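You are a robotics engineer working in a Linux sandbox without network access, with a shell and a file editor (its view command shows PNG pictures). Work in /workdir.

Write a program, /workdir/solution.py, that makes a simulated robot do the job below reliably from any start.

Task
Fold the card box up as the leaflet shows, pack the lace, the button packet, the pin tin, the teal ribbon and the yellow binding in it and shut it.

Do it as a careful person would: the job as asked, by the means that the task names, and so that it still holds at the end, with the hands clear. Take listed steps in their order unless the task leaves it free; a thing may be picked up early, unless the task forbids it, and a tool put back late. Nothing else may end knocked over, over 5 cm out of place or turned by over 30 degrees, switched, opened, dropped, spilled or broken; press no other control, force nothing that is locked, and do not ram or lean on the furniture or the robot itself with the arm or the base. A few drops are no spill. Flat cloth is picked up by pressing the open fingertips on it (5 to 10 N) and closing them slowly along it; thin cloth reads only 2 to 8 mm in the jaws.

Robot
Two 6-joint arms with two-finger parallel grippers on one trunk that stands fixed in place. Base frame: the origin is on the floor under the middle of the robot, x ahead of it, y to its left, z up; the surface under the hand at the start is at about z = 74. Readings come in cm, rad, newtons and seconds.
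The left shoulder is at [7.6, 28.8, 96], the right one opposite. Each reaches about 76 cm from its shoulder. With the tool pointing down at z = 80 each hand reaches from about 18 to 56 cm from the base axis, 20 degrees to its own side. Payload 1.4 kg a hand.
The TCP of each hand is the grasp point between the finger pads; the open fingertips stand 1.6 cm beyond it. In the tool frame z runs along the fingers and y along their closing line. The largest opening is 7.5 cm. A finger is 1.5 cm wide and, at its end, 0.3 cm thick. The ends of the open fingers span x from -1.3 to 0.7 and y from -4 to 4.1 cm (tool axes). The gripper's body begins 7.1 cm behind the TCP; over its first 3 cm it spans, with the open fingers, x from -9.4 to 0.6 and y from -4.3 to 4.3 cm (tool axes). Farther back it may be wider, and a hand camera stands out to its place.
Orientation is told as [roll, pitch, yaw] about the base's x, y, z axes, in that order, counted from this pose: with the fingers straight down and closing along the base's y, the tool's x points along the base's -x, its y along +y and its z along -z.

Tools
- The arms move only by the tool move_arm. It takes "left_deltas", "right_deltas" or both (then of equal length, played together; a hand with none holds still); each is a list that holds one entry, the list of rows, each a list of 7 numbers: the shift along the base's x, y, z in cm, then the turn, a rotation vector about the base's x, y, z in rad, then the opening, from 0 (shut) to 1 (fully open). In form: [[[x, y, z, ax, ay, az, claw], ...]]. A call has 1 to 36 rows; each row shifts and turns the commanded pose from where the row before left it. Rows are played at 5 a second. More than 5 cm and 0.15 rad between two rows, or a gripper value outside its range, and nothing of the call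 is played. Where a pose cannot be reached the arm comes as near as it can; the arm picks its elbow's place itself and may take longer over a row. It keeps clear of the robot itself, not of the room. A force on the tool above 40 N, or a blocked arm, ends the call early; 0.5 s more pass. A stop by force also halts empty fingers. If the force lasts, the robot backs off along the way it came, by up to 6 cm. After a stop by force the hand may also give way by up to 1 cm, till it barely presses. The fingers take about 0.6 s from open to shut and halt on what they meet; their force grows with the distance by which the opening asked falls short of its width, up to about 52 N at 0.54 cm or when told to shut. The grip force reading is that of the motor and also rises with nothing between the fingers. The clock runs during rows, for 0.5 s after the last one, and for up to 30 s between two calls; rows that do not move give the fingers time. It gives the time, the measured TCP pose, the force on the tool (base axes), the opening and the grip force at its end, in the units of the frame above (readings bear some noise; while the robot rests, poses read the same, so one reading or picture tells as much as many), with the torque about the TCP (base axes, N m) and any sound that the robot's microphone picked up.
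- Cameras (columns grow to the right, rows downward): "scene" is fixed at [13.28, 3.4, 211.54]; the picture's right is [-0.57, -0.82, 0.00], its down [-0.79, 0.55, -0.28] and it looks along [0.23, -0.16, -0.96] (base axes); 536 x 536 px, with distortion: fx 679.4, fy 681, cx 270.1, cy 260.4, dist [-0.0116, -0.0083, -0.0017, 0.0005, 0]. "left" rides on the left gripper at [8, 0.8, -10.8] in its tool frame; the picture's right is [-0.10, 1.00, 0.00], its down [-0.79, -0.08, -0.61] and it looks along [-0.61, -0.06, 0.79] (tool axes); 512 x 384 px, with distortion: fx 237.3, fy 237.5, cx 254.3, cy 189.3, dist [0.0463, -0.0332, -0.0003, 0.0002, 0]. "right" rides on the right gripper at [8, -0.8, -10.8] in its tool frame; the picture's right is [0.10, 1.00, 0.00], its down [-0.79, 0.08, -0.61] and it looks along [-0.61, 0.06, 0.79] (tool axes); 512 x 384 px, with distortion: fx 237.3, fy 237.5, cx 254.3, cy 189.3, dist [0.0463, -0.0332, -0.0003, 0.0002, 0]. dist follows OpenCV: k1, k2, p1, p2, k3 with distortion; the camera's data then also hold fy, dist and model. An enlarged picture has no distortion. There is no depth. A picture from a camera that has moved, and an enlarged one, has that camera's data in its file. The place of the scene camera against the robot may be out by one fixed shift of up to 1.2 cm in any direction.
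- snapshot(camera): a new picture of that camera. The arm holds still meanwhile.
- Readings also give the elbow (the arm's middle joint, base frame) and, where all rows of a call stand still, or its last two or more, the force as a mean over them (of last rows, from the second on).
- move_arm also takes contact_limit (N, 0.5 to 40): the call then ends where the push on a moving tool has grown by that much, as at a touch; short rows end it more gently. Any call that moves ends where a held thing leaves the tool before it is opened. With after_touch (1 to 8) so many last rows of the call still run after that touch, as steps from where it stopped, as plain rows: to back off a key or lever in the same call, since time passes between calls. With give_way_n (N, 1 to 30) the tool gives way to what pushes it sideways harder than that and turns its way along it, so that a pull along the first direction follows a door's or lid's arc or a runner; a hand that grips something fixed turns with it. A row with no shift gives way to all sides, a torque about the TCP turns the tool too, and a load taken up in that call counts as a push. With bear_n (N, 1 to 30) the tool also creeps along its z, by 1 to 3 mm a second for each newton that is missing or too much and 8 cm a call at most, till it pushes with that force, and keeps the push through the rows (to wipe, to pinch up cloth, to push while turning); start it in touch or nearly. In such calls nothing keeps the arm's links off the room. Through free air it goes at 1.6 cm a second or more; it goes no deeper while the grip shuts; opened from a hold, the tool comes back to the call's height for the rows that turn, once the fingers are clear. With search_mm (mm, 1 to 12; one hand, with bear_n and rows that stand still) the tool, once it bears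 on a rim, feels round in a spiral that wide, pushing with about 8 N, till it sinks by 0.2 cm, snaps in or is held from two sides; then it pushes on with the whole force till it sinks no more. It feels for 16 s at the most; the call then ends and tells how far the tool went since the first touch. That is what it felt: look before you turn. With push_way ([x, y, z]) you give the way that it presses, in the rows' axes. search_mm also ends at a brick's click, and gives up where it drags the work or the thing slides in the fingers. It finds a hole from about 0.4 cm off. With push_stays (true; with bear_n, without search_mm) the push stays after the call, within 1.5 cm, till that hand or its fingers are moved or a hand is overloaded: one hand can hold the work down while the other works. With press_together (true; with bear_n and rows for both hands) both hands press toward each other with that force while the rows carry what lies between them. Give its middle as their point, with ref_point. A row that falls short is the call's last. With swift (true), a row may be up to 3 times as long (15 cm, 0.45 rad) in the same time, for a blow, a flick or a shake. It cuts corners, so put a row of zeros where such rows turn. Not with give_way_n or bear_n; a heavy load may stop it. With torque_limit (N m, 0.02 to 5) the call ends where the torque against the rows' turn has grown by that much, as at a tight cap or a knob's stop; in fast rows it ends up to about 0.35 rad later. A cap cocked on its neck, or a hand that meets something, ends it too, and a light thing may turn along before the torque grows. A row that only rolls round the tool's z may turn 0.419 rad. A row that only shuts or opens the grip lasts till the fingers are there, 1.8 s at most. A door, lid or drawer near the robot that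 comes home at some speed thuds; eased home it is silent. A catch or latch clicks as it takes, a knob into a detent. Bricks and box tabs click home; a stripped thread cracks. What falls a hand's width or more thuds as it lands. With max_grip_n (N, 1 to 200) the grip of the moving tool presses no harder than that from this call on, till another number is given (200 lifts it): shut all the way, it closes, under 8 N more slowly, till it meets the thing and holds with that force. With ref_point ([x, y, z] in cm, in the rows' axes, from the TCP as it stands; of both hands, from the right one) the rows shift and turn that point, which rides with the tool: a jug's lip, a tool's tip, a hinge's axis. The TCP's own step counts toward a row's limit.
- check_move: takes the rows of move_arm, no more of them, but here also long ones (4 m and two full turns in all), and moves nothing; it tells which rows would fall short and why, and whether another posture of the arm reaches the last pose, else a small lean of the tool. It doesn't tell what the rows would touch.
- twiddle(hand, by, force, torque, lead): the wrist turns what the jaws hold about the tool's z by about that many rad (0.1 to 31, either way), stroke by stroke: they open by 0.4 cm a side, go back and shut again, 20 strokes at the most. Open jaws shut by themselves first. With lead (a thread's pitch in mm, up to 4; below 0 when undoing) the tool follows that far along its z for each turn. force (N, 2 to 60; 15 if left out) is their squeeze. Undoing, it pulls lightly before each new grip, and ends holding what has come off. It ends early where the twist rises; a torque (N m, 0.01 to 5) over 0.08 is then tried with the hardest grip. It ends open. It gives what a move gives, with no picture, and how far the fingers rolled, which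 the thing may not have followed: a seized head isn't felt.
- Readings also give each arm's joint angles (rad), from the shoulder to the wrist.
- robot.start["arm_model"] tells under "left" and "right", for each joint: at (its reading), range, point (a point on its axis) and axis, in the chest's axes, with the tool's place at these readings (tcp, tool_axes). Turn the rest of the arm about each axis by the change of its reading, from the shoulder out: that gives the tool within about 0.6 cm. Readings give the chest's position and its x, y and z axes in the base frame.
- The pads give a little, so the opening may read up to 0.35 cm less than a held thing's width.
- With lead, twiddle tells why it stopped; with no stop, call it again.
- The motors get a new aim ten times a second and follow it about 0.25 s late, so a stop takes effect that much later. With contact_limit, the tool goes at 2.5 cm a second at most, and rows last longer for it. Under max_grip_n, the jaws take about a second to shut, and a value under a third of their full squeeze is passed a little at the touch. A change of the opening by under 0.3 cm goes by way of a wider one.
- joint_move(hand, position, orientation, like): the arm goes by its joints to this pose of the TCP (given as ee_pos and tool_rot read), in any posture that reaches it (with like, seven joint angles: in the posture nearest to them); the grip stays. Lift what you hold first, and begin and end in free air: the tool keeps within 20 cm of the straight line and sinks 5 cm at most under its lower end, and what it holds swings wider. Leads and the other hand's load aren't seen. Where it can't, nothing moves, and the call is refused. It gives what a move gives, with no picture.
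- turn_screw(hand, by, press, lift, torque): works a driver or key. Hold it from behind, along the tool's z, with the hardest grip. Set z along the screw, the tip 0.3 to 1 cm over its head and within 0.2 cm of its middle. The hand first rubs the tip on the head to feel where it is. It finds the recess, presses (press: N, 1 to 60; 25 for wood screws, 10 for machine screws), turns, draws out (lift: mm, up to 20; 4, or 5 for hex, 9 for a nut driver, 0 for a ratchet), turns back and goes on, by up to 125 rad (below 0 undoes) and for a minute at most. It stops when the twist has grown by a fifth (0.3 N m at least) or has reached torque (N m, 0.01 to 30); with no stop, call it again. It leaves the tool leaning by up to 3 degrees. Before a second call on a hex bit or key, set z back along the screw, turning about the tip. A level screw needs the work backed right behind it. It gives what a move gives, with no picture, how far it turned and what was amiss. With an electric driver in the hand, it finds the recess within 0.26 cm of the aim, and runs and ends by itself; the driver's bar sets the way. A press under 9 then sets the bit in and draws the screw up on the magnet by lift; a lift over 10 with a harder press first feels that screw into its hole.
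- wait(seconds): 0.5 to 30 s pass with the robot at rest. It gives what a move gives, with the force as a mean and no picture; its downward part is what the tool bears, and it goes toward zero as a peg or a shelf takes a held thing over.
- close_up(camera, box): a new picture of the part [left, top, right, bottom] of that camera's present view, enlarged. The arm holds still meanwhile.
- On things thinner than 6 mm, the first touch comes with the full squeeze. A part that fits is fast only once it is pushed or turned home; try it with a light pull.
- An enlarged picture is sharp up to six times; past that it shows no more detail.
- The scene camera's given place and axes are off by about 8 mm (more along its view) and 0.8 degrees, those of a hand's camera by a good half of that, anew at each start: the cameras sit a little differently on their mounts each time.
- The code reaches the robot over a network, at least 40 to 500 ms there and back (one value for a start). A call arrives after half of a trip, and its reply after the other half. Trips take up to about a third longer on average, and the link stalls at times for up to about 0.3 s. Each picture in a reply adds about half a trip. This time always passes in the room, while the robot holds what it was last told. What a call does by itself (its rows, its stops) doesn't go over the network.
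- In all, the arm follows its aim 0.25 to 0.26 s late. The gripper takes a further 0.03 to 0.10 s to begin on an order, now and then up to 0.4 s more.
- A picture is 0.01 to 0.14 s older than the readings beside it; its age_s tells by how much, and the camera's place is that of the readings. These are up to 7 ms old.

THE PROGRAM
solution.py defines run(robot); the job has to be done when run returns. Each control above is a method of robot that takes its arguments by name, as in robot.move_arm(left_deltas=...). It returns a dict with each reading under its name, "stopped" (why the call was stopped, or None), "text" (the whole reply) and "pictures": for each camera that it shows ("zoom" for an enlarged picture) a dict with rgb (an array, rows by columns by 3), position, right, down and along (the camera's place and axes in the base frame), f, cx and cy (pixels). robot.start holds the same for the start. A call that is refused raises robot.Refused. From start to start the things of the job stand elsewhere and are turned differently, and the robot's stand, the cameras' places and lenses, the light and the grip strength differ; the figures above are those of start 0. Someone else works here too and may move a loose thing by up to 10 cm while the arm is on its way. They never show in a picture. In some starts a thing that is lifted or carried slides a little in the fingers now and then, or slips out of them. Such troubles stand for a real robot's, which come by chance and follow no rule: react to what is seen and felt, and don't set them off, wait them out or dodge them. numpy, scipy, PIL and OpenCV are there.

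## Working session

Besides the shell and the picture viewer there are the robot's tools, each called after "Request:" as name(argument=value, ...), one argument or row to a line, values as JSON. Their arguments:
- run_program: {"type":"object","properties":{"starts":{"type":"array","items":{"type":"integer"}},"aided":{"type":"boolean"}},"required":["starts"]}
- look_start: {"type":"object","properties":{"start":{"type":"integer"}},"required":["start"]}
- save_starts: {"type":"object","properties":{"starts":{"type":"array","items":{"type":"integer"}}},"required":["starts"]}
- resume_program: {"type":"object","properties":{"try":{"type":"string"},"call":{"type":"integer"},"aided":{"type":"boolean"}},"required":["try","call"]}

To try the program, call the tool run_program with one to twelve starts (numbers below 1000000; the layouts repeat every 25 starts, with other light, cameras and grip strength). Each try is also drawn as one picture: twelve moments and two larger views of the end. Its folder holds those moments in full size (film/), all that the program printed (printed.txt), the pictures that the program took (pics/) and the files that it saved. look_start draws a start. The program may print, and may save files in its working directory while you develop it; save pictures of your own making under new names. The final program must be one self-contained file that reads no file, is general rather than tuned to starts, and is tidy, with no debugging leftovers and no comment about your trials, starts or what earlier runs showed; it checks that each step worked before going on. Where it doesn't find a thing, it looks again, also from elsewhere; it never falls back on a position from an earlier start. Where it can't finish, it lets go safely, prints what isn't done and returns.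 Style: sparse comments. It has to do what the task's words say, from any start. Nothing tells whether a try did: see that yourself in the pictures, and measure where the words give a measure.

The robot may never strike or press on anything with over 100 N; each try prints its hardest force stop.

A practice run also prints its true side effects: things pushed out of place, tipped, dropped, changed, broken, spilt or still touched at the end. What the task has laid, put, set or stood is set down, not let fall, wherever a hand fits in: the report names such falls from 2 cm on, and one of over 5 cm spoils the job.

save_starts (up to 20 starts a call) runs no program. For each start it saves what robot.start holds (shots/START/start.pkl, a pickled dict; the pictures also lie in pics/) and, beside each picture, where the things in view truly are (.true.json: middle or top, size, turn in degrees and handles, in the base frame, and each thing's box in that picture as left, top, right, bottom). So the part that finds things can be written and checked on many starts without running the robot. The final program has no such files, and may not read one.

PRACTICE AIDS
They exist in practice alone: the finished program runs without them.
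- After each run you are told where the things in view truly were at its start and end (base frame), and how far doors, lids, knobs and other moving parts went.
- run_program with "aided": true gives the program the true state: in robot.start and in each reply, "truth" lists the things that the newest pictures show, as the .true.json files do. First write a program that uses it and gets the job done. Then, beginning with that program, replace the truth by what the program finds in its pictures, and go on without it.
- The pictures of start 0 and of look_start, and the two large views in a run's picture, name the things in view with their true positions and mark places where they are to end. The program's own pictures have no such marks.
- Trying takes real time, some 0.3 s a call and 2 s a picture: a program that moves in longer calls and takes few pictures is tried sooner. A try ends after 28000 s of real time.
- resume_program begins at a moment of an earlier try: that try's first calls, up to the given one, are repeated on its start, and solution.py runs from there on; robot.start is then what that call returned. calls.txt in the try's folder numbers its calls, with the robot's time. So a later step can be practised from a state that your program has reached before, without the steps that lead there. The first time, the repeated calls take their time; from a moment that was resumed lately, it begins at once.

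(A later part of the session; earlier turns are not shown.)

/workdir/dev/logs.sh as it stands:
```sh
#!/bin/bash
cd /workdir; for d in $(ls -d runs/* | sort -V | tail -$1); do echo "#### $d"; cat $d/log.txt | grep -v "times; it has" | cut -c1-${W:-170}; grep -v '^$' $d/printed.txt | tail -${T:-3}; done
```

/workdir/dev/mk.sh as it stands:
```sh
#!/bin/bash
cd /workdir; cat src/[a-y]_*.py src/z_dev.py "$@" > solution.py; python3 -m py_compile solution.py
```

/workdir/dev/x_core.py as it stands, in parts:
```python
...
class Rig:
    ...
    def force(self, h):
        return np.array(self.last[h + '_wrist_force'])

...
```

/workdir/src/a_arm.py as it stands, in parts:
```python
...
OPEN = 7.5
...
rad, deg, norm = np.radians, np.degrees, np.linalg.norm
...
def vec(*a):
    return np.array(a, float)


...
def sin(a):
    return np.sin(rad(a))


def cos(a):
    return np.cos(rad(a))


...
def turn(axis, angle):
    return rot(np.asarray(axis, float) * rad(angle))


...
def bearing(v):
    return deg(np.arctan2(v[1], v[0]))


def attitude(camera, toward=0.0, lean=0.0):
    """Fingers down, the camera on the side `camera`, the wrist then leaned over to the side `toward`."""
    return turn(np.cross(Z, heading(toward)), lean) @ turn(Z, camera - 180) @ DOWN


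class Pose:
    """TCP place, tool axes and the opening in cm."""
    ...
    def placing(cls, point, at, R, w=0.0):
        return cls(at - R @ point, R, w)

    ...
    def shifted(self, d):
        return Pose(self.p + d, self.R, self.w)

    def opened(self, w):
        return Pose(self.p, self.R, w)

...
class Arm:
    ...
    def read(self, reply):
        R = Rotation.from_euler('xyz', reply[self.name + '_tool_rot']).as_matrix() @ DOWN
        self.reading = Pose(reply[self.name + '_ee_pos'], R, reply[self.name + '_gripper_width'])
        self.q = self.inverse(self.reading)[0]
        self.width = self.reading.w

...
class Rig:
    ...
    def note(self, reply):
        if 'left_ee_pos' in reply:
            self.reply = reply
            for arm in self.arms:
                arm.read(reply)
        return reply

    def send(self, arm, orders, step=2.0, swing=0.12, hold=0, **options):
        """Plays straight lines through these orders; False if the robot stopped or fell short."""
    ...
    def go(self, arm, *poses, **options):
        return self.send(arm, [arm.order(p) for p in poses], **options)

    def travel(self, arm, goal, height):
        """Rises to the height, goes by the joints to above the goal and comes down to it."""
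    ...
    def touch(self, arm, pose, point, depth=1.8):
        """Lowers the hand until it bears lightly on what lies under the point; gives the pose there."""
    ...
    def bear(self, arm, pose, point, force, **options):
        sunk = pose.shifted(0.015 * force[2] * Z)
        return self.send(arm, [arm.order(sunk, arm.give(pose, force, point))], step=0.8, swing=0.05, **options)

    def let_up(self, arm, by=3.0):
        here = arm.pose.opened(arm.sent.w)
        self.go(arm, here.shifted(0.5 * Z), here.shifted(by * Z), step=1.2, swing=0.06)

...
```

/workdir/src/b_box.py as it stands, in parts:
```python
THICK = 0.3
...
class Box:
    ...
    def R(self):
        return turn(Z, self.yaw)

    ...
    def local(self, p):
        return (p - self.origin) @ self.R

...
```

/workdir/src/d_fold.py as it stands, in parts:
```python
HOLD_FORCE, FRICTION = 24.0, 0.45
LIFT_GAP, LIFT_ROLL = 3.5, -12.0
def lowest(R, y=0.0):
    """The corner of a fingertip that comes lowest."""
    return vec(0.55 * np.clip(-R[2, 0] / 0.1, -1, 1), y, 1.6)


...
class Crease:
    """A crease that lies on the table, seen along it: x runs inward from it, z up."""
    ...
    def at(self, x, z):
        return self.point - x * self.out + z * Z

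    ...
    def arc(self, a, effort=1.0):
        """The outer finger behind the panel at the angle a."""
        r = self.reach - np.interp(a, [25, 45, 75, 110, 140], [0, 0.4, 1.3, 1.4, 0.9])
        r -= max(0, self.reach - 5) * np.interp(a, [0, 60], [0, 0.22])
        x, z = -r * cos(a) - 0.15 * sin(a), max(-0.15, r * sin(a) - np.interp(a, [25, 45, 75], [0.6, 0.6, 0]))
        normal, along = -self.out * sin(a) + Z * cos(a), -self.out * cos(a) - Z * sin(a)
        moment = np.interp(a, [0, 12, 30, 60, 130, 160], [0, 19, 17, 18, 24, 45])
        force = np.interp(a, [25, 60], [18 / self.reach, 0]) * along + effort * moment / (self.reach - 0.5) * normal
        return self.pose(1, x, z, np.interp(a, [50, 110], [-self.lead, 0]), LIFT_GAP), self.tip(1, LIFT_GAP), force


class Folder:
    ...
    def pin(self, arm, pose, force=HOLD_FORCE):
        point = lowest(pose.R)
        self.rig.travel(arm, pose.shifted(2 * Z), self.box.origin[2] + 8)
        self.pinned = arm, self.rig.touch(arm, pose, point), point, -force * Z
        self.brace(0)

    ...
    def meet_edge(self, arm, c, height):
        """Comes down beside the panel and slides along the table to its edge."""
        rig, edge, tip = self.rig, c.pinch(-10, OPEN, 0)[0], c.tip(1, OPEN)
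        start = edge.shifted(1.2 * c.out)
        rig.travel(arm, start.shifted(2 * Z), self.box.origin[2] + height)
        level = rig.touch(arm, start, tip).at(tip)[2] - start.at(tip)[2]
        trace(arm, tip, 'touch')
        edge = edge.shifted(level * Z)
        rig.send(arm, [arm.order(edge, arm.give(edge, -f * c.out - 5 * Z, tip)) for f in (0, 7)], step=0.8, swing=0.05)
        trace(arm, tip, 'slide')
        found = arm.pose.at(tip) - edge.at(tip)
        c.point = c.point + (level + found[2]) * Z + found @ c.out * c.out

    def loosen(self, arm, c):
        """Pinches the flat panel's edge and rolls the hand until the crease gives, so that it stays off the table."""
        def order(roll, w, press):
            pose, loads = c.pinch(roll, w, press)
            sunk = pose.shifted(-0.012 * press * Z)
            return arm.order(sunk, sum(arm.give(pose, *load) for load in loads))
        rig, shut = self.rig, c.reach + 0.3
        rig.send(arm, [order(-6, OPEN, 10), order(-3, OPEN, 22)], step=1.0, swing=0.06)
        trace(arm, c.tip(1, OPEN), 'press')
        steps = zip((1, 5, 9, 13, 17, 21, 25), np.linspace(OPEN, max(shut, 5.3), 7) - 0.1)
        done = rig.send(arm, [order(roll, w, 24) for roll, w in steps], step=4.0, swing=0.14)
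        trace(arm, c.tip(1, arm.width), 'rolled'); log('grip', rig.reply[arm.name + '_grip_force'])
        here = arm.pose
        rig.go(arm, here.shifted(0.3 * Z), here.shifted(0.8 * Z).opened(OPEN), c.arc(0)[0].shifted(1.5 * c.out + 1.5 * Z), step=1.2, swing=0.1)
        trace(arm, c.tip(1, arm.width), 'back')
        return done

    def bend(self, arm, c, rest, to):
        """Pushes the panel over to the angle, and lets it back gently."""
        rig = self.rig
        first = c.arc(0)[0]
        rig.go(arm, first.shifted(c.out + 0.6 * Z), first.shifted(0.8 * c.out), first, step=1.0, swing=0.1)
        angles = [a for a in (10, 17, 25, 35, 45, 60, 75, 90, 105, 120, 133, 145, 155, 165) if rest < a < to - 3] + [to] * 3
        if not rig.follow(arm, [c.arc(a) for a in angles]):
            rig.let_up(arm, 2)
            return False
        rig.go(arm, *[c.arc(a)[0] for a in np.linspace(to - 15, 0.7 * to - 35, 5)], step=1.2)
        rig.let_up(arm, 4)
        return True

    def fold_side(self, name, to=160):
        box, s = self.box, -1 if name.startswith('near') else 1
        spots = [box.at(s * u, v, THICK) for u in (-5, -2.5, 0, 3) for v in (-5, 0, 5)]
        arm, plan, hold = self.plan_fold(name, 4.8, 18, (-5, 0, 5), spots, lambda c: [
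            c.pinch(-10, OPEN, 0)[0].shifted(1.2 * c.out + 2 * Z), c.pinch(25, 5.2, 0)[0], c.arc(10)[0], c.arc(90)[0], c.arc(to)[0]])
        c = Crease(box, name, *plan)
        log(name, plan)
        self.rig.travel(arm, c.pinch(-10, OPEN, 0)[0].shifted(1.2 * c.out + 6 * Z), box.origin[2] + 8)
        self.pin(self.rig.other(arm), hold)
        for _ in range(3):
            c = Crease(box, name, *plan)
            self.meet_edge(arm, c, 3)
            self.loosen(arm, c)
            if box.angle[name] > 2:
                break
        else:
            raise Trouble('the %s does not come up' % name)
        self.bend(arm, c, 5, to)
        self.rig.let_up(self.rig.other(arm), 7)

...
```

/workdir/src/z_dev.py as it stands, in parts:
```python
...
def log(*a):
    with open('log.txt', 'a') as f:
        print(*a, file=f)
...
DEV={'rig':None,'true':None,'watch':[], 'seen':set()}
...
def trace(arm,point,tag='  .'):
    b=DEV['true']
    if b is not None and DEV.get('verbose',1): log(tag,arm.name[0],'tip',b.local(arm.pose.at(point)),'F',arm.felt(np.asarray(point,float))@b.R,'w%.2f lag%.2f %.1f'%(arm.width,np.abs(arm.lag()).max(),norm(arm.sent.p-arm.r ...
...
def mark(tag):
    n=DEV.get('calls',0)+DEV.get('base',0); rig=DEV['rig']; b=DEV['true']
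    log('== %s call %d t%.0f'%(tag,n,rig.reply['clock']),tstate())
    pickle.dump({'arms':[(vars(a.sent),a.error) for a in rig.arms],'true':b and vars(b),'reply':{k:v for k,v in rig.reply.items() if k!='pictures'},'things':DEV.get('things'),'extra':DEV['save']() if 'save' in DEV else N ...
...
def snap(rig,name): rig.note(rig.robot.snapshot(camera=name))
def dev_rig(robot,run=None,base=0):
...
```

```bash
cd /workdir; cat > dev/g1.py <<'E'
def park(rig,arm): rig.travel(arm,Pose(vec(31,-24*arm.sign,88),attitude(180+20*arm.sign)),84)
def parks(rig):
    for a in sorted(rig.arms,key=lambda a:a.sign*a.pose.p[1]): park(rig,a)
def pinch(rig,box,arm,c):
    tip=c.tip(1,OPEN); edge=c.pinch(-10,OPEN,0)[0]; start=edge.shifted(1.2*c.out)
    rig.travel(arm,start.shifted(2*Z),82)
    level=rig.touch(arm,start,tip).at(tip)[2]-start.at(tip)[2]
    edge=edge.shifted(level*Z-.5*c.out)
    rig.send(arm,[arm.order(edge,arm.give(edge,-2*c.out-3*Z,tip))],step=.6,swing=.05); trace(arm,tip,'slide')
    found=arm.pose.at(tip)-c.pinch(-10,OPEN,0)[0].at(tip)
    c.point=c.point+found[2]*Z+found@c.out*c.out
    def roll(): R=arm.pose.R; return deg(np.arcsin(R[2,1]*np.sign(R[:,1]@c.out)))
    def order(r,w,P,share,A,bias=0):
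        a=deg(np.arcsin(max(0,w*sin(r)-THICK)/c.reach))
        pose=c.pose(1,-c.reach*cos(a),c.reach*sin(a)-.15,r+bias,w)
        inner=P*share; push=FRICTION*inner+A
        lift=(np.interp(a,[0,12],[0,19])/c.reach-push*sin(a))/cos(a)-(P-inner)
        give=arm.give(pose,inner*(FRICTION*c.out-Z),c.tip(-1,w))+arm.give(pose,lift*Z-push*c.out,c.tip(1,w))
        return arm.order(pose.shifted(-.012*P*Z),give)
    def tr(tag): trace(arm,c.tip(1,arm.width),tag+' roll %.1f gf %.1f'%(roll(),rig.reply[arm.name+'_grip_force']))
    rig.send(arm,[order(2.3,OPEN,24,.5,0)],step=1,swing=.06); tr('sym')
    bias=roll()-2.3
    rig.send(arm,[order(2.3,OPEN,24,.75,2,bias)],step=1,swing=.06); tr('shift')
    rig.send(arm,[order(2.3,6.9,24,.75,4,bias)],step=1,swing=.06,snap=True,hold=1); tr('squeeze')
    for r,w in ((3,6.55),(6,6.55),(9,6.2),(12,6.2),(16,5.85),(20,5.5),(24,5.15)):
        rig.send(arm,[order(r,w,24,1,4,bias)],step=2,swing=.1,snap=True); tr('r%d'%r)
    here=arm.pose
    rig.go(arm,here.shifted(.3*Z),here.shifted(1.5*Z).opened(OPEN),step=1.2,swing=.1); tr('back')
def run(robot):
    rig=dev_rig(robot); box=DEV['true']; fo=Folder(rig,box)
    parks(rig); DEV['watch']=['near wall']; mark('parked')
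    pinch(rig,box,rig.right,Crease(box,'near wall',0,-1,8,4.8))
E
dev/mk.sh dev/g1.py
```

```text
(no output)
```

Request:
run_program(
  starts=[14],
  aided=true,
)

```text
start 14: the program ran to its end; ended at 30 s after 19 calls; force stops 0; side effects: none; picture: runs/037_start14/film.png
truly, at the start (base frame, cm): card box middle [40.1, -4.6, 74.1], turned 10.0 degrees; lace middle [35.9, 34.5, 74.9], turned 166.0 degrees; card box inside top [40.1, -4.4, 74.3], turned 10.0 degrees; button packet middle [62.3, 33.9, 74.9], turned -16.0 degrees; pin tin middle [60.5, -25.9, 74.9], turned -12.0 degrees; teal ribbon middle [42.0, -30.7, 74.9], turned 151.0 degrees; yellow binding middle [49.5, -43.3, 74.9], turned 73.0 degrees; card box left back ear middle [26.9, 3.7, 74.1], turned to 0.0 degrees (shut 90.0, open 0.0); card box left lid wing middle [26.0, 14.1, 74.1], turned to 0.0 degrees (shut 90.0, open 0.0); card box back wall middle [38.2, 5.8, 74.1], turned to -0.0 degrees (shut 90.0, open 0.0); card box left side middle [28.7, -6.6, 74.1], turned to 0.0 degrees (shut 90.0, open 0.0); card box lid middle [36.4, 15.7, 74.1], turned to 0.0 degrees (shut 90.0, open 0.0); card box left front ear middle [30.6, -17.2, 74.1], turned to -0.0 degrees (shut 90.0, open 0.0); card box front wall middle [42.0, -15.0, 74.1], turned to -0.0 degrees (shut 90.0, open 0.0); card box wall top middle [42.5, -17.7, 74.1], turned to -0.0 degrees (shut 90.0, open 0.0); card box lid flap middle [34.7, 25.2, 74.1], turned to 0.0 degrees (shut 90.0, open 0.0)
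truly, at the end (base frame, cm): card box middle [40.4, -4.6, 74.2], turned 10.0 degrees; lace middle [35.9, 34.5, 74.9], turned 166.0 degrees; card box inside top [40.3, -4.4, 74.3], turned 10.0 degrees; button packet middle [62.3, 33.9, 74.9], turned -16.0 degrees; pin tin middle [60.5, -25.9, 74.9], turned -12.0 degrees; teal ribbon middle [42.0, -30.7, 74.9], turned 151.0 degrees; yellow binding middle [49.5, -43.3, 74.9], turned 73.0 degrees; card box left side middle [29.0, -6.7, 74.2], turned to 0.1 degrees (shut 90.0, open 0.0); card box left back ear middle [27.1, 3.7, 74.2], turned to 0.1 degrees (shut 90.0, open 0.0); card box left front ear middle [30.9, -17.2, 74.2], turned to 0.0 degrees (shut 90.0, open 0.0); card box lid flap middle [34.9, 25.2, 74.1], turned to -0.0 degrees (shut 90.0, open 0.0); card box back wall middle [38.4, 5.8, 74.2], turned to 0.0 degrees (shut 90.0, open 0.0); card box front wall middle [42.3, -15.0, 74.2], turned to -0.0 degrees (shut 90.0, open 0.0); card box wall top middle [42.8, -17.7, 74.2], turned to -0.0 degrees (shut 90.0, open 0.0); card box lid middle [36.6, 15.7, 74.2], turned to -0.0 degrees (shut 90.0, open 0.0); card box left lid wing middle [26.2, 14.1, 74.2], turned to 0.0 degrees (shut 90.0, open 0.0)
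truly, parts that move: card box left back ear turns from 90 (shut) to 0 (open) degrees: 0 at the start, 0 to 0.1 on the way, 0.1 at the end; card box left lid wing turns from 90 (shut) to 0 (open) degrees: 0 at the start, 0 to 0 on the way, 0 at the end; card box back wall turns from 90 (shut) to 0 (open) degrees: -0 at the start, -0 to 0.1 on the way, 0 at the end; card box left side turns from 90 (shut) to 0 (open) degrees: 0 at the start, 0 to 0.4 on the way, 0.1 at the end; card box lid turns from 90 (shut) to 0 (open) degrees: 0 at the start, -0.1 to 0 on the way, -0 at the end; card box left front ear turns from 90 (shut) to 0 (open) degrees: -0 at the start, -0 to -0 on the way, 0 at the end; card box front wall turns from 90 (shut) to 0 (open) degrees: -0 at the start, -0 to -0 on the way, -0 at the end; card box wall top turns from 90 (shut) to 0 (open) degrees: -0 at the start, -0 to -0 on the way, -0 at the end
```

```bash
cd /workdir; dev/logs.sh 1
```

```text
#### runs/037_start14
== parked call 3 t6 (40.1 -4.6 10) 
slide r tip [-14.79  -0.17   0.03] F [ 4.02 -0.31 -5.22] w7.48 lag0.07 2.3 (40.1 -4.6 10) nW0
sym roll 1.8 gf 0.1 r tip [-14.95  -0.18   0.09] F [ -2.87  -0.21 -26.55] w7.38 lag0.11 5.0 (40.1 -4.6 10) nW0
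shift roll 1.5 gf 0.0 r tip [-14.94  -0.17   0.07] F [ -2.59  -0.17 -26.27] w7.38 lag0.11 4.9 (40.1 -4.6 10) nW0
squeeze roll 0.4 gf 0.1 r tip [-14.35  -0.14  -0.03] F [ -0.63   0.07 -25.51] w6.84 lag0.10 4.1 (40.1 -4.6 10) nW0
r3 roll 0.6 gf 8.5 r tip [-14.27  -0.14  -0.03] F [ -2.06   0.16 -25.08] w6.70 lag0.10 4.7 (40.1 -4.6 10) nW0
r6 roll 3.6 gf 0.0 r tip [-14.03  -0.12   0.33] F [ -2.26   0.25 -24.89] w6.47 lag0.10 4.5 (40.1 -4.6 10) nW0
r9 roll 5.4 gf 0.1 r tip [-13.61  -0.09   0.53] F [ -2.2    0.52 -24.38] w6.11 lag0.11 4.3 (40.1 -4.6 10) nW0
r12 roll 8.7 gf 0.1 r tip [-13.54  -0.12   0.89] F [ -2.52   0.48 -24.36] w6.11 lag0.10 4.3 (40.1 -4.6 10) nW0
r16 roll 11.8 gf 0.1 r tip [-13.07  -0.07   1.15] F [ -2.49   0.51 -25.38] w5.72 lag0.14 4.6 (40.1 -4.6 10) nW0
r20 roll 14.9 gf 0.1 r tip [-12.74  -0.04   1.36] F [ -2.42   0.55 -26.38] w5.46 lag0.17 5.1 (40.1 -4.6 10) nW0
r24 roll 17.6 gf 0.1 r tip [-12.26  -0.03   1.5 ] F [ -2.37   0.52 -27.46] w5.09 lag0.20 5.9 (40.1 -4.6 10) nW0
back roll 18.7 gf 0.1 r tip [-14.08  -0.31   3.13] F [0.82 0.3  1.43] w7.49 lag0.01 0.5 (40.4 -4.6 10) nW0
```

```bash
cd /workdir; python3 - <<'E'
p='dev/g1.py'; s=open(p).read()
s=s.replace('''    rig.send(arm,[arm.order(edge,arm.give(edge,-2*c.out-3*Z,tip))],step=.6,swing=.05); trace(arm,tip,'slide')
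''','''    for f in np.arange(3,9,.8):
        rig.send(arm,[arm.order(edge,arm.give(edge,-f*c.out-3*Z,tip))],step=.6,swing=.05); trace(arm,tip,'slide')
        if (arm.pose.at(tip)-edge.at(tip))@c.out<.1: break
''').replace("order(2.3,OPEN,24,.5,0)","order(2.3,OPEN,24,.5,5)").replace("24,.75,2,bias","24,.75,4,bias")
open(p,'w').write(s)
E
dev/mk.sh dev/g1.py
```

```text
(no output)
```

Request:
run_program(
  starts=[14],
  aided=true,
)

```text
start 14: the program ran to its end; ended at 31 s after 19 calls; force stops 0; side effects: none; picture: runs/038_start14/film.png
truly, at the start (base frame, cm): card box middle [40.1, -4.6, 74.1], turned 10.0 degrees; lace middle [35.9, 34.5, 74.9], turned 166.0 degrees; card box inside top [40.1, -4.4, 74.3], turned 10.0 degrees; button packet middle [62.3, 33.9, 74.9], turned -16.0 degrees; pin tin middle [60.5, -25.9, 74.9], turned -12.0 degrees; teal ribbon middle [42.0, -30.7, 74.9], turned 151.0 degrees; yellow binding middle [49.5, -43.3, 74.9], turned 73.0 degrees; card box left back ear middle [26.9, 3.7, 74.1], turned to 0.0 degrees (shut 90.0, open 0.0); card box left lid wing middle [26.0, 14.1, 74.1], turned to 0.0 degrees (shut 90.0, open 0.0); card box back wall middle [38.2, 5.8, 74.1], turned to -0.0 degrees (shut 90.0, open 0.0); card box left side middle [28.7, -6.6, 74.1], turned to 0.0 degrees (shut 90.0, open 0.0); card box lid middle [36.4, 15.7, 74.1], turned to 0.0 degrees (shut 90.0, open 0.0); card box left front ear middle [30.6, -17.2, 74.1], turned to -0.0 degrees (shut 90.0, open 0.0); card box front wall middle [42.0, -15.0, 74.1], turned to -0.0 degrees (shut 90.0, open 0.0); card box wall top middle [42.5, -17.7, 74.1], turned to -0.0 degrees (shut 90.0, open 0.0); card box lid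 flap middle [34.7, 25.2, 74.1], turned to 0.0 degrees (shut 90.0, open 0.0)
truly, at the end (base frame, cm): card box middle [41.9, -3.9, 74.1], turned 12.0 degrees; lace middle [35.9, 34.5, 74.9], turned 166.0 degrees; card box inside top [41.9, -3.7, 74.3], turned 12.0 degrees; button packet middle [62.3, 33.9, 74.9], turned -16.0 degrees; pin tin middle [60.5, -25.9, 74.9], turned -12.0 degrees; teal ribbon middle [42.0, -30.7, 74.9], turned 151.0 degrees; yellow binding middle [49.5, -43.3, 74.9], turned 73.0 degrees; card box left side middle [30.6, -6.2, 74.2], turned to 1.4 degrees (shut 90.0, open 0.0); card box left back ear middle [28.5, 4.1, 74.3], turned to 1.0 degrees (shut 90.0, open 0.0); card box left front ear middle [32.8, -16.7, 74.2], turned to 0.7 degrees (shut 90.0, open 0.0); card box back wall middle [39.8, 6.5, 74.2], turned to 0.1 degrees (shut 90.0, open 0.0); card box lid flap middle [35.8, 25.7, 74.2], turned to 0.0 degrees (shut 90.0, open 0.0); card box front wall middle [44.1, -14.2, 74.2], turned to 0.4 degrees (shut 90.0, open 0.0); card box left lid wing middle [27.3, 14.5, 74.2], turned to 0.0 degrees (shut 90.0, open 0.0); card box wall top middle [44.6, -16.9, 74.2], turned to -0.0 degrees (shut 90.0, open 0.0); card box lid middle [37.7, 16.3, 74.2], turned to -0.1 degrees (shut 90.0, open 0.0)
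truly, parts that move: card box left back ear turns from 90 (shut) to 0 (open) degrees: 0 at the start, 0 to 1 on the way, 1 at the end; card box left lid wing turns from 90 (shut) to 0 (open) degrees: 0 at the start, 0 to 0 on the way, 0 at the end; card box back wall turns from 90 (shut) to 0 (open) degrees: -0 at the start, -0 to 0.5 on the way, 0.1 at the end; card box left side turns from 90 (shut) to 0 (open) degrees: 0 at the start, 0 to 2.4 on the way, 1.4 at the end; card box lid turns from 90 (shut) to 0 (open) degrees: 0 at the start, -0.5 to 0 on the way, -0.1 at the end; card box left front ear turns from 90 (shut) to 0 (open) degrees: -0 at the start, -0 to 0.7 on the way, 0.7 at the end; card box front wall turns from 90 (shut) to 0 (open) degrees: -0 at the start, -0 to 0.5 on the way, 0.4 at the end; card box wall top turns from 90 (shut) to 0 (open) degrees: -0 at the start, -0 to -0 on the way, -0 at the end
```

```bash
cd /workdir; dev/logs.sh 1
```

```text
#### runs/038_start14
== parked call 3 t6 (40.1 -4.6 10) 
slide r tip [-14.16   0.09   0.07] F [ 2.31 -0.09 -2.78] w7.45 lag0.04 1.3 (41.3 -4.0 11) nW-0
sym roll 0.8 gf 0.2 r tip [-14.04   0.     0.03] F [  2.35  -0.46 -25.73] w7.34 lag0.13 4.0 (41.3 -4.0 11) nW2
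shift roll 0.4 gf 0.0 r tip [-14.19   0.06  -0.03] F [ -0.42  -0.41 -25.13] w7.37 lag0.10 4.5 (41.3 -4.0 11) nW2
squeeze roll -0.2 gf 21.9 r tip [-14.14   0.07  -0.1 ] F [ -0.48  -0.34 -24.59] w7.30 lag0.10 4.5 (41.3 -4.0 11) nW1
r3 roll 0.7 gf 0.0 r tip [-14.37   0.06  -0.04] F [ -1.57  -0.39 -24.58] w6.56 lag0.10 5.0 (41.7 -3.9 11) nW2
r6 roll 3.3 gf 0.0 r tip [-14.33   0.04   0.32] F [ -1.66  -0.36 -24.46] w6.55 lag0.11 4.7 (41.7 -3.9 11) nW2
r9 roll 5.6 gf 0.1 r tip [-13.93   0.07   0.55] F [ -1.66  -0.27 -23.87] w6.18 lag0.10 4.6 (41.7 -3.9 11) nW2
r12 roll 9.0 gf 0.0 r tip [-13.85   0.05   0.92] F [ -2.01  -0.27 -23.79] w6.17 lag0.11 4.5 (41.7 -3.9 11) nW2
r16 roll 11.8 gf 0.1 r tip [-13.37   0.04   1.13] F [ -1.9   -0.04 -24.61] w5.79 lag0.13 4.8 (41.7 -3.9 11) nW2
r20 roll 14.8 gf 0.2 r tip [-12.91   0.06   1.33] F [ -1.85   0.   -25.61] w5.42 lag0.16 5.3 (41.7 -3.9 11) nW2
r24 roll 17.7 gf 0.0 r tip [-12.44   0.07   1.49] F [ -1.83   0.03 -26.68] w5.05 lag0.20 6.0 (41.7 -3.9 11) nW2
back roll 18.8 gf 0.1 r tip [-14.15   0.13   3.22] F [0.69 0.12 0.9 ] w7.47 lag0.01 0.4 (41.9 -3.9 12) nW1
```

```bash
cd /workdir; cat > dev/g2.py <<'E'
def run(robot):
    rig=dev_rig(robot,'038',3); box=DEV['true']; fo=Folder(rig,box); arm=rig.right
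    DEV['watch']=['near wall','front']
    R=attitude(200,0,0); pt=lowest(R)
    def down(at):
        p=Pose.placing(pt,at,R); rig.travel(arm,p.shifted(2*Z),80); return rig.touch(arm,p,pt)
    p=down(box.at(0,2,.3)); trace(arm,pt,'touch')
    for P,d in ((4,3),(10,-3)):
        rig.bear(arm,p,pt,-P*Z); trace(arm,pt,'bear')
        for k in (1,2,3):
            rig.bear(arm,p.shifted(X*d*k/3),pt,-P*Z+.45*P*np.sign(d)*X); trace(arm,pt,'drag'); log(arm.pose.at(pt))
        p=arm.pose.opened(0)
    rig.let_up(arm,2)
    p=down(box.at(-7.8,0,.3)); trace(arm,pt,'touch')
    for P in (5,10,20,30):
        rig.bear(arm,p,pt,-P*Z); trace(arm,pt,'bear'); log(box.angle['near wall'])
    rig.let_up(arm,3); log(box.angle['near wall']); rig.note(robot.wait(seconds=5)); snap(rig,'right'); log(box.angle['near wall'])
E
dev/mk.sh dev/g2.py
```

```text
(no output)
```

Request:
resume_program(
  try="038_start14",
  call=3,
  aided=true,
)

```text
start 14: the program ran to its end; ended at 43 s after 25 calls; force stops 0; side effects: none; picture: runs/039_start14/film.png
truly, at the start (base frame, cm): card box middle [40.1, -4.6, 74.1], turned 10.0 degrees; lace middle [35.9, 34.5, 74.9], turned 166.0 degrees; card box inside top [40.1, -4.4, 74.3], turned 10.0 degrees; button packet middle [62.3, 33.9, 74.9], turned -16.0 degrees; pin tin middle [60.5, -25.9, 74.9], turned -12.0 degrees; teal ribbon middle [42.0, -30.7, 74.9], turned 151.0 degrees; yellow binding middle [49.5, -43.3, 74.9], turned 73.0 degrees; card box left back ear middle [26.9, 3.7, 74.1], turned to 0.0 degrees (shut 90.0, open 0.0); card box left lid wing middle [26.0, 14.1, 74.1], turned to 0.0 degrees (shut 90.0, open 0.0); card box back wall middle [38.2, 5.8, 74.1], turned to -0.0 degrees (shut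 90.0, open 0.0); card box left side middle [28.7, -6.6, 74.1], turned to 0.0 degrees (shut 90.0, open 0.0); card box lid middle [36.4, 15.7, 74.1], turned to 0.0 degrees (shut 90.0, open 0.0); card box left front ear middle [30.6, -17.2, 74.1], turned to -0.0 degrees (shut 90.0, open 0.0); card box front wall middle [42.0, -15.0, 74.1], turned to -0.0 degrees (shut 90.0, open 0.0); card box wall top middle [42.5, -17.7, 74.1], turned to -0.0 degrees (shut 90.0, open 0.0); card box lid flap middle [34.7, 25.2, 74.1], turned to 0.0 degrees (shut 90.0, open 0.0)
truly, at the end (base frame, cm): card box middle [40.1, -4.6, 74.1], turned 11.0 degrees; lace middle [35.9, 34.5, 74.9], turned 166.0 degrees; card box inside top [40.1, -4.4, 74.3], turned 11.0 degrees; button packet middle [62.3, 33.9, 74.9], turned -16.0 degrees; pin tin middle [60.5, -25.9, 74.9], turned -12.0 degrees; teal ribbon middle [42.0, -30.7, 74.9], turned 151.0 degrees; yellow binding middle [49.5, -43.3, 74.9], turned 73.0 degrees; card box left side middle [28.7, -6.7, 74.2], turned to 0.1 degrees (shut 90.0, open 0.0); card box left front ear middle [30.8, -17.3, 74.2], turned to 0.0 degrees (shut 90.0, open 0.0); card box left back ear middle [26.8, 3.6, 74.2], turned to 0.1 degrees (shut 90.0, open 0.0); card box front wall middle [42.1, -15.0, 74.2], turned to 0.1 degrees (shut 90.0, open 0.0); card box back wall middle [38.2, 5.8, 74.2], turned to 0.1 degrees (shut 90.0, open 0.0); card box lid flap middle [34.5, 25.1, 74.2], turned to 0.0 degrees (shut 90.0, open 0.0); card box wall top middle [42.6, -17.6, 74.2], turned to -0.0 degrees (shut 90.0, open 0.0); card box lid middle [36.3, 15.7, 74.2], turned to -0.1 degrees (shut 90.0, open 0.0); card box left lid wing middle [25.9, 14.1, 74.2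], turned to 0.0 degrees (shut 90.0, open 0.0)
truly, parts that move: card box left back ear turns from 90 (shut) to 0 (open) degrees: 0 at the start, 0 to 0.1 on the way, 0.1 at the end; card box left lid wing turns from 90 (shut) to 0 (open) degrees: 0 at the start, 0 to 0 on the way, 0 at the end; card box back wall turns from 90 (shut) to 0 (open) degrees: -0 at the start, -0 to 0.1 on the way, 0.1 at the end; card box left side turns from 90 (shut) to 0 (open) degrees: 0 at the start, 0 to 0.1 on the way, 0.1 at the end; card box lid turns from 90 (shut) to 0 (open) degrees: 0 at the start, -0.1 to 0 on the way, -0.1 at the end; card box left front ear turns from 90 (shut) to 0 (open) degrees: -0 at the start, -0 to -0 on the way, 0 at the end; card box front wall turns from 90 (shut) to 0 (open) degrees: -0 at the start, -0 to 0.1 on the way, 0.1 at the end; card box wall top turns from 90 (shut) to 0 (open) degrees: -0 at the start, -0 to -0 on the way, -0 at the end
```

```bash
cd /workdir; dev/logs.sh 1
```

```text
#### runs/039_start14
touch r tip [0.14 2.12 0.34] F [ 0.09  0.1  -2.94] w0.02 lag0.02 0.8 (40.1 -4.6 10) nW0 F-0
bear r tip [0.17 2.06 0.32] F [-0.03  0.13 -4.23] w0.02 lag0.02 1.2 (40.1 -4.6 10) nW0 F0
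drag r tip [0.44 1.88 0.31] F [ 1.92 -0.27 -4.24] w0.02 lag0.05 1.6 (40.7 -4.5 11) nW0 F0
[40.78 -2.57 74.31]
drag r tip [0.69 1.89 0.31] F [ 1.86 -0.33 -4.2 ] w0.02 lag0.05 1.6 (41.5 -4.5 11) nW0 F-0
[41.81 -2.51 74.31]
drag r tip [0.77 1.83 0.31] F [ 2.   -0.47 -4.21] w0.02 lag0.05 1.7 (42.3 -4.4 11) nW0 F0
[42.7  -2.45 74.31]
bear r tip [0.65 1.97 0.21] F [  0.15  -0.22 -10.22] w0.02 lag0.05 3.3 (42.3 -4.4 11) nW0 F0
drag r tip [0.25 2.14 0.26] F [ -4.63   0.77 -10.26] w0.02 lag0.06 5.4 (42.1 -4.4 11) nW0 F-0
[41.93 -2.25 74.26]
drag r tip [0.25 2.22 0.25] F [ -4.74   0.86 -10.21] w0.02 lag0.06 5.4 (41.2 -4.5 11) nW0 F-0
[41.02 -2.27 74.25]
drag r tip [0.19 2.22 0.27] F [ -4.66   0.84 -10.33] w0.02 lag0.06 5.3 (40.2 -4.5 11) nW0 F0
[39.97 -2.29 74.27]
touch r tip [-7.6  -0.05  0.3 ] F [-0.09  0.5  -4.13] w0.02 lag0.02 0.8 (40.1 -4.6 11) nW0 F0
bear r tip [-7.58 -0.12  0.28] F [-0.04  0.17 -5.41] w0.02 lag0.02 1.1 (40.1 -4.6 11) nW0 F0
0.1
bear r tip [-7.58 -0.16  0.2 ] F [ -0.09   0.2  -10.38] w0.02 lag0.05 2.1 (40.1 -4.6 11) nW0 F0
0.1
bear r tip [-7.63 -0.07  0.09] F [  0.03  -0.01 -20.59] w0.02 lag0.09 4.2 (40.1 -4.6 11) nW0 F0
0.1
bear r tip [-7.74 -0.28 -0.09] F [ -0.03   0.12 -30.61] w0.02 lag0.13 6.1 (40.1 -4.6 11) nW0 F0
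0.1
0.1
0.1
```

```bash
cd /workdir; python3 - <<'E'
p='src/d_fold.py'; s=open(p).read()
a=s.index('    def pinch'); b=s.index('    def arc')
s=s[:a]+'''    def on_edge(self, a, push, effort=1.0):
        """The outer pad pressed on the edge of the panel at the angle a: pose, fingertip and force."""
        normal, along = -self.out * sin(a) + Z * cos(a), -self.out * cos(a) - Z * sin(a)
        moment = np.interp(a, [0, 12, 30, 60, 130, 160], [0, 19, 17, 18, 24, 45])
        pose = self.pose(1, -self.reach * cos(a), self.reach * sin(a) - 0.15, LIFT_ROLL + 0.5 * max(0, a - 8), LIFT_GAP)
        return pose, self.tip(1, LIFT_GAP), push * along + effort * moment / self.reach * normal

'''+s[b:]
a=s.index('        normal, along = ',s.index('    def arc')); b=s.index('        return self.pose(1, x, z, np.interp')
s=s[:a]+'''        _, _, force = self.on_edge(a, np.interp(a, [25, 60], [18 / self.reach, 0]), effort * self.reach / (self.reach - 0.5))
'''+s[b:]
s=s.replace("c.pinch(-10, OPEN, 0)[0], c.tip(1, OPEN)","c.on_edge(0, 0)[0], c.tip(1, LIFT_GAP)").replace("c.pinch(-10, OPEN, 0)[0]","c.on_edge(0, 0)[0]").replace("c.pinch(25, 5.2, 0)[0]","c.on_edge(32, 0)[0]")
a=s.index('    def loosen'); b=s.index('    def bend')
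s=s[:a]+'''    def loosen(self, arm, c, push=8.0, to=34):
        """Takes the edge of a flat panel up by friction until the crease gives, so that it stays off the table."""
        def orders(*steps):
            return [arm.order(pose, arm.give(pose, force, tip)) for pose, tip, force in (c.on_edge(*s) for s in steps)]
        tip = c.tip(1, LIFT_GAP)
        self.rig.send(arm, orders((0, push), *[(a, push) for a in np.linspace(8, to, 4)]), step=2.5, swing=0.1)
        trace(arm, tip, 'up')
        self.rig.send(arm, orders((to - 10, 4, 0), (14, -2, 0)), step=1.5, swing=0.06)
        trace(arm, tip, 'back')

'''+s[b:]
s=s.replace("for f in (0, 7)], step=0.8, swing=0.05)","for f in (0, 7.5)], step=0.8, swing=0.05)").replace("-f * c.out - 5 * Z","-f * c.out - 3 * Z")
open(p,'w').write(s)
E
cat > dev/g2.py <<'E'
def park(rig,arm): rig.travel(arm,Pose(vec(31,-24*arm.sign,88),attitude(180+20*arm.sign)),84)
def parks(rig):
    for a in sorted(rig.arms,key=lambda a:a.sign*a.pose.p[1]): park(rig,a)
def run(robot):
    rig=dev_rig(robot,'038',3); box=DEV['true']; fo=Folder(rig,box)
    DEV['watch']=['near wall']
    try: fo.fold_side('near wall')
    except Trouble as e: log(e)
    parks(rig); snap(rig,'scene'); mark('near')
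E
dev/mk.sh dev/g2.py
```

```text
(no output)
```

Request:
resume_program(
  try="038_start14",
  call=3,
  aided=true,
)

```text
start 14: the program ran to its end; ended at 64 s after 32 calls; force stops 0; side effects: none; picture: runs/040_start14/film.png
truly, at the start (base frame, cm): card box middle [40.1, -4.6, 74.1], turned 10.0 degrees; lace middle [35.9, 34.5, 74.9], turned 166.0 degrees; card box inside top [40.1, -4.4, 74.3], turned 10.0 degrees; button packet middle [62.3, 33.9, 74.9], turned -16.0 degrees; pin tin middle [60.5, -25.9, 74.9], turned -12.0 degrees; teal ribbon middle [42.0, -30.7, 74.9], turned 151.0 degrees; yellow binding middle [49.5, -43.3, 74.9], turned 73.0 degrees; card box left back ear middle [26.9, 3.7, 74.1], turned to 0.0 degrees (shut 90.0, open 0.0); card box left lid wing middle [26.0, 14.1, 74.1], turned to 0.0 degrees (shut 90.0, open 0.0); card box back wall middle [38.2, 5.8, 74.1], turned to -0.0 degrees (shut 90.0, open 0.0); card box left side middle [28.7, -6.6, 74.1], turned to 0.0 degrees (shut 90.0, open 0.0); card box lid middle [36.4, 15.7, 74.1], turned to 0.0 degrees (shut 90.0, open 0.0); card box left front ear middle [30.6, -17.2, 74.1], turned to -0.0 degrees (shut 90.0, open 0.0); card box front wall middle [42.0, -15.0, 74.1], turned to -0.0 degrees (shut 90.0, open 0.0); card box wall top middle [42.5, -17.7, 74.1], turned to -0.0 degrees (shut 90.0, open 0.0); card box lid flap middle [34.7, 25.2, 74.1], turned to 0.0 degrees (shut 90.0, open 0.0)
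truly, at the end (base frame, cm): card box middle [39.8, -3.7, 74.1], turned 11.0 degrees; lace middle [35.9, 34.5, 74.9], turned 166.0 degrees; card box inside top [39.7, -3.6, 74.3], turned 11.0 degrees; button packet middle [62.3, 33.9, 74.9], turned -16.0 degrees; pin tin middle [60.5, -25.9, 74.9], turned -12.0 degrees; teal ribbon middle [42.0, -30.7, 74.9], turned 151.0 degrees; yellow binding middle [49.5, -43.3, 74.9], turned 73.0 degrees; card box lid flap middle [34.0, 25.9, 74.2], turned to -0.0 degrees (shut 90.0, open 0.0); card box left front ear middle [30.4, -16.5, 74.2], turned to 0.1 degrees (shut 90.0, open 0.0); card box lid middle [35.9, 16.5, 74.2], turned to -0.0 degrees (shut 90.0, open 0.0); card box left lid wing middle [25.4, 14.8, 74.2], turned to -0.0 degrees (shut 90.0, open 0.0); card box inner wall middle [42.8, -19.5, 74.2], turned to -0.0 degrees (shut 90.0, open 0.0); card box wall top middle [42.3, -16.8, 74.2], turned to -0.0 degrees (shut 90.0, open 0.0); card box front wall middle [41.8, -14.1, 74.2], turned to 0.0 degrees (shut 90.0, open 0.0); card box right lid wing middle [46.2, 18.8, 74.2], turned to 0.0 degrees (shut 90.0, open 0.0); card box left side middle [28.4, -5.9, 74.2], turned to 0.1 degrees (shut 90.0, open 0.0)
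truly, parts that move: card box left back ear turns from 90 (shut) to 0 (open) degrees: 0 at the start, 0 to 0 on the way, 0 at the end; card box left lid wing turns from 90 (shut) to 0 (open) degrees: 0 at the start, 0 to 0 on the way, -0 at the end; card box back wall turns from 90 (shut) to 0 (open) degrees: -0 at the start, -0 to 0.1 on the way, 0.1 at the end; card box left side turns from 90 (shut) to 0 (open) degrees: 0 at the start, 0 to 0.1 on the way, 0.1 at the end; card box lid turns from 90 (shut) to 0 (open) degrees: 0 at the start, 0 to 0 on the way, -0 at the end; card box left front ear turns from 90 (shut) to 0 (open) degrees: -0 at the start, -0 to 0.1 on the way, 0.1 at the end; card box front wall turns from 90 (shut) to 0 (open) degrees: -0 at the start, -0 to -0 on the way, 0 at the end; card box wall top turns from 90 (shut) to 0 (open) degrees: -0 at the start, -0 to -0 on the way, -0 at the end
```

```bash
cd /workdir; dev/logs.sh 1
```

```text
#### runs/040_start14
pair right hold [5.74 0.59 1.7 ] [-0.12 -0.63 -0.77] room 2.8 merit 4.8
near wall (0, -1, 8, 4.8, 18)
touch r tip [-14.99   0.02  -0.  ] F [ 1.86  0.51 -8.16] w3.51 lag0.03 0.8 (40.1 -4.7 10) nW0
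slide r tip [-13.87  -0.05   0.09] F [ 7.62  0.16 -3.95] w3.56 lag0.13 4.8 (40.1 -4.7 10) nW0
up r tip [-6.59  1.82  4.  ] F [ 0.17 -0.06 -0.13] w3.50 lag0.01 0.1 (40.2 -4.7 10) nW0
back r tip [-15.18  -0.64   0.88] F [-0.27  0.27  1.01] w3.50 lag0.01 0.2 (40.2 -4.7 10) nW0
touch r tip [-15.03   0.08  -0.03] F [ 1.92  0.41 -7.96] w3.50 lag0.03 0.8 (40.2 -4.7 10) nW0
slide r tip [-13.85   0.03   0.09] F [ 7.68  0.08 -4.11] w3.57 lag0.13 4.8 (40.2 -4.7 10) nW0
up r tip [-6.57  1.83  3.96] F [ 0.3  -0.17  0.02] w3.47 lag0.01 0.2 (40.2 -4.7 10) nW0
back r tip [-15.07  -0.49   0.82] F [-0.27 -0.02  1.64] w3.47 lag0.01 0.2 (40.2 -4.7 10) nW0
touch r tip [-14.93   0.07  -0.02] F [ 1.7   0.46 -7.74] w3.47 lag0.03 0.8 (40.2 -4.7 10) nW0
slide r tip [-13.81   0.04   0.1 ] F [ 7.61  0.08 -3.99] w3.58 lag0.13 4.7 (40.2 -4.7 10) nW0
up r tip [-6.53  1.92  3.93] F [ 0.09 -0.12  0.37] w3.49 lag0.01 0.2 (40.3 -4.7 11) nW0
back r tip [-15.1   -0.25   0.85] F [-0.32  0.06  1.52] w3.49 lag0.01 0.2 (40.3 -4.7 11) nW0
the near wall does not come up
== near call 35 t64 (39.8 -3.7 11) 
```

```bash
cd /workdir; cat > dev/g2.py <<'E'
def trial(rig,box,arm,roll,lean,toe,N,D,to=12,camera=-1,along=-3):
    c=Crease(box,'near wall',along,camera,lean,4.8)
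    side=bearing(camera*c.axis)-camera*toe
    c.axes=lambda r: turn(c.axis,r)@attitude(side,side,lean)
    tip=c.tip(1,3.5)
    def at(a): return c.pose(1,-4.8*cos(a),4.8*sin(a)-.15,roll,3.5)
    def order(a,n,d=0,e=1):
        normal, al = -c.out * sin(a) + Z * cos(a), -c.out * cos(a) - Z * sin(a)
        return arm.order(at(a),arm.give(at(a),n*al+e*np.interp(a,[0,12],[0,4])*normal-d*Z,tip))
    start=at(0).shifted(1.2*c.out)
    rig.go(arm,start.shifted(1.5*Z),step=2.5,swing=.12)
    rig.send(arm,[arm.order(start,arm.give(start,-D*Z,tip))],step=1)
    c.point=c.point+Z*(arm.pose.at(tip)[2]-start.at(tip)[2]+.02*(D-3))
    rig.send(arm,[order(0,0,D),order(0,N,D)],step=1,swing=.06)
    p0=box.local(arm.pose.at(tip)); a0=box.angle['near wall']
    rig.send(arm,[order(0,N,0),order(to/2,N)],step=1.5,swing=.1)
    p1=box.local(arm.pose.at(tip)); a1=box.angle['near wall']
    a2=0; p2=p1
    if a1>.5:
        rig.send(arm,[order(to,N)],step=1.5,swing=.1)
        p2=box.local(arm.pose.at(tip)); a2=box.angle['near wall']
    if a2>.5: rig.send(arm,[order(4,N/2,0,0),order(2,-2,0,0)],step=1.5,swing=.1)
    else: rig.let_up(arm,1)
    a3=box.angle['near wall']
    log('roll %d lean %d toe %d N %d D %d: u %.2f z %.2f a %.1f | dz %.2f edge %.2f | dz %.2f edge %.2f u %.2f | rest %.1f'%(roll,lean,toe,N,D,p0[0],p0[2],a0,p1[2]-p0[2],4.8*sin(a1),p2[2]-p0[2],4.8*sin(a2),p2[0],a3),box.origin[:2])
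    if a3>.3:
        p=at(0).shifted(-.8*c.out); rig.go(arm,start.shifted(1.5*Z),p.shifted(1.5*Z),step=2); rig.send(arm,[arm.order(p,arm.give(p,-5*Z,tip))],step=1); rig.let_up(arm,1.5)
def run(robot):
    rig=dev_rig(robot,'038',3); box=DEV['true']; fo=Folder(rig,box)
    DEV['watch']=['near wall']
    R=attitude(120,110,22); fo.pin(rig.left,Pose.placing(lowest(R),box.at(4,4,.3),R)); mark('pinned')
    rig.travel(rig.right,Crease(box,'near wall',-3,-1,8,4.8).on_edge(0,0)[0].shifted(3*Z),80); mark('ready')
    for roll,lean,toe,N,D in [(-12,8,5,9,3),(-12,8,0,9,3),(-12,8,-5,9,3),(-12,0,0,9,3),(-12,8,0,9,8),(-5,8,0,9,3),(-5,8,0,9,8),(0,8,0,9,3),(0,8,0,9,8),(-20,8,0,9,8),(-5,0,0,9,8),(-5,-8,0,9,8)]:
        trial(rig,box,rig.right,roll,lean,toe,N,D)
E
dev/mk.sh dev/g2.py
```

```text
(no output)
```

Request:
resume_program(
  try="038_start14",
  call=3,
  aided=true,
)

```text
start 14: the program ran to its end; ended at 126 s after 81 calls; force stops 0; side effects: trim box is still touched; picture: runs/041_start14/film.png
truly, at the start (base frame, cm): card box middle [40.1, -4.6, 74.1], turned 10.0 degrees; lace middle [35.9, 34.5, 74.9], turned 166.0 degrees; card box inside top [40.1, -4.4, 74.3], turned 10.0 degrees; button packet middle [62.3, 33.9, 74.9], turned -16.0 degrees; pin tin middle [60.5, -25.9, 74.9], turned -12.0 degrees; teal ribbon middle [42.0, -30.7, 74.9], turned 151.0 degrees; yellow binding middle [49.5, -43.3, 74.9], turned 73.0 degrees; card box left back ear middle [26.9, 3.7, 74.1], turned to 0.0 degrees (shut 90.0, open 0.0); card box left lid wing middle [26.0, 14.1, 74.1], turned to 0.0 degrees (shut 90.0, open 0.0); card box back wall middle [38.2, 5.8, 74.1], turned to -0.0 degrees (shut 90.0, open 0.0); card box left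 side middle [28.7, -6.6, 74.1], turned to 0.0 degrees (shut 90.0, open 0.0); card box lid middle [36.4, 15.7, 74.1], turned to 0.0 degrees (shut 90.0, open 0.0); card box left front ear middle [30.6, -17.2, 74.1], turned to -0.0 degrees (shut 90.0, open 0.0); card box front wall middle [42.0, -15.0, 74.1], turned to -0.0 degrees (shut 90.0, open 0.0); card box wall top middle [42.5, -17.7, 74.1], turned to -0.0 degrees (shut 90.0, open 0.0); card box lid flap middle [34.7, 25.2, 74.1], turned to 0.0 degrees (shut 90.0, open 0.0)
truly, at the end (base frame, cm): card box middle [49.1, -0.3, 74.1], turned 31.0 degrees; lace middle [35.9, 34.5, 74.9], turned 166.0 degrees; card box inside top [49.1, -0.1, 74.3], turned 31.0 degrees; button packet middle [62.3, 33.9, 74.9], turned -16.0 degrees; pin tin middle [60.5, -25.9, 74.9], turned -12.0 degrees; teal ribbon middle [42.0, -30.7, 74.9], turned 151.0 degrees; yellow binding middle [49.5, -43.3, 74.9], turned 73.0 degrees; card box left side middle [39.2, -6.2, 74.2], turned to 0.3 degrees (shut 90.0, open 0.0); card box back wall middle [43.7, 8.8, 74.1], turned to 0.0 degrees (shut 90.0, open 0.0); card box left front ear middle [44.7, -15.4, 74.2], turned to 0.1 degrees (shut 90.0, open 0.0); card box left back ear middle [33.8, 2.9, 74.2], turned to 0.4 degrees (shut 90.0, open 0.0); card box front wall middle [54.6, -9.4, 74.2], turned to 0.0 degrees (shut 90.0, open 0.0); card box right side middle [59.1, 5.6, 74.2], turned to 0.1 degrees (shut 90.0, open 0.0); card box right back ear middle [53.7, 14.7, 74.2], turned to 0.3 degrees (shut 90.0, open 0.0); card box wall top middle [56.0, -11.7, 74.2], turned to 0.0 degrees (shut 90.0, open 0.0); card box lid middle [38.6, 17.4, 74.1], turned to 0.0 degrees (shut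 90.0, open 0.0)
truly, parts that move: card box left back ear turns from 90 (shut) to 0 (open) degrees: 0 at the start, 0 to 0.4 on the way, 0.4 at the end; card box left lid wing turns from 90 (shut) to 0 (open) degrees: 0 at the start, 0 to 0 on the way, 0 at the end; card box back wall turns from 90 (shut) to 0 (open) degrees: -0 at the start, -0 to 0.2 on the way, 0 at the end; card box left side turns from 90 (shut) to 0 (open) degrees: 0 at the start, -0.1 to 4 on the way, 0.3 at the end; card box lid turns from 90 (shut) to 0 (open) degrees: 0 at the start, -0.2 to 0 on the way, 0 at the end; card box left front ear turns from 90 (shut) to 0 (open) degrees: -0 at the start, -0 to 0.1 on the way, 0.1 at the end; card box front wall turns from 90 (shut) to 0 (open) degrees: -0 at the start, -0 to 0.2 on the way, 0 at the end; card box wall top turns from 90 (shut) to 0 (open) degrees: -0 at the start, -0 to -0 on the way, 0 at the end
```

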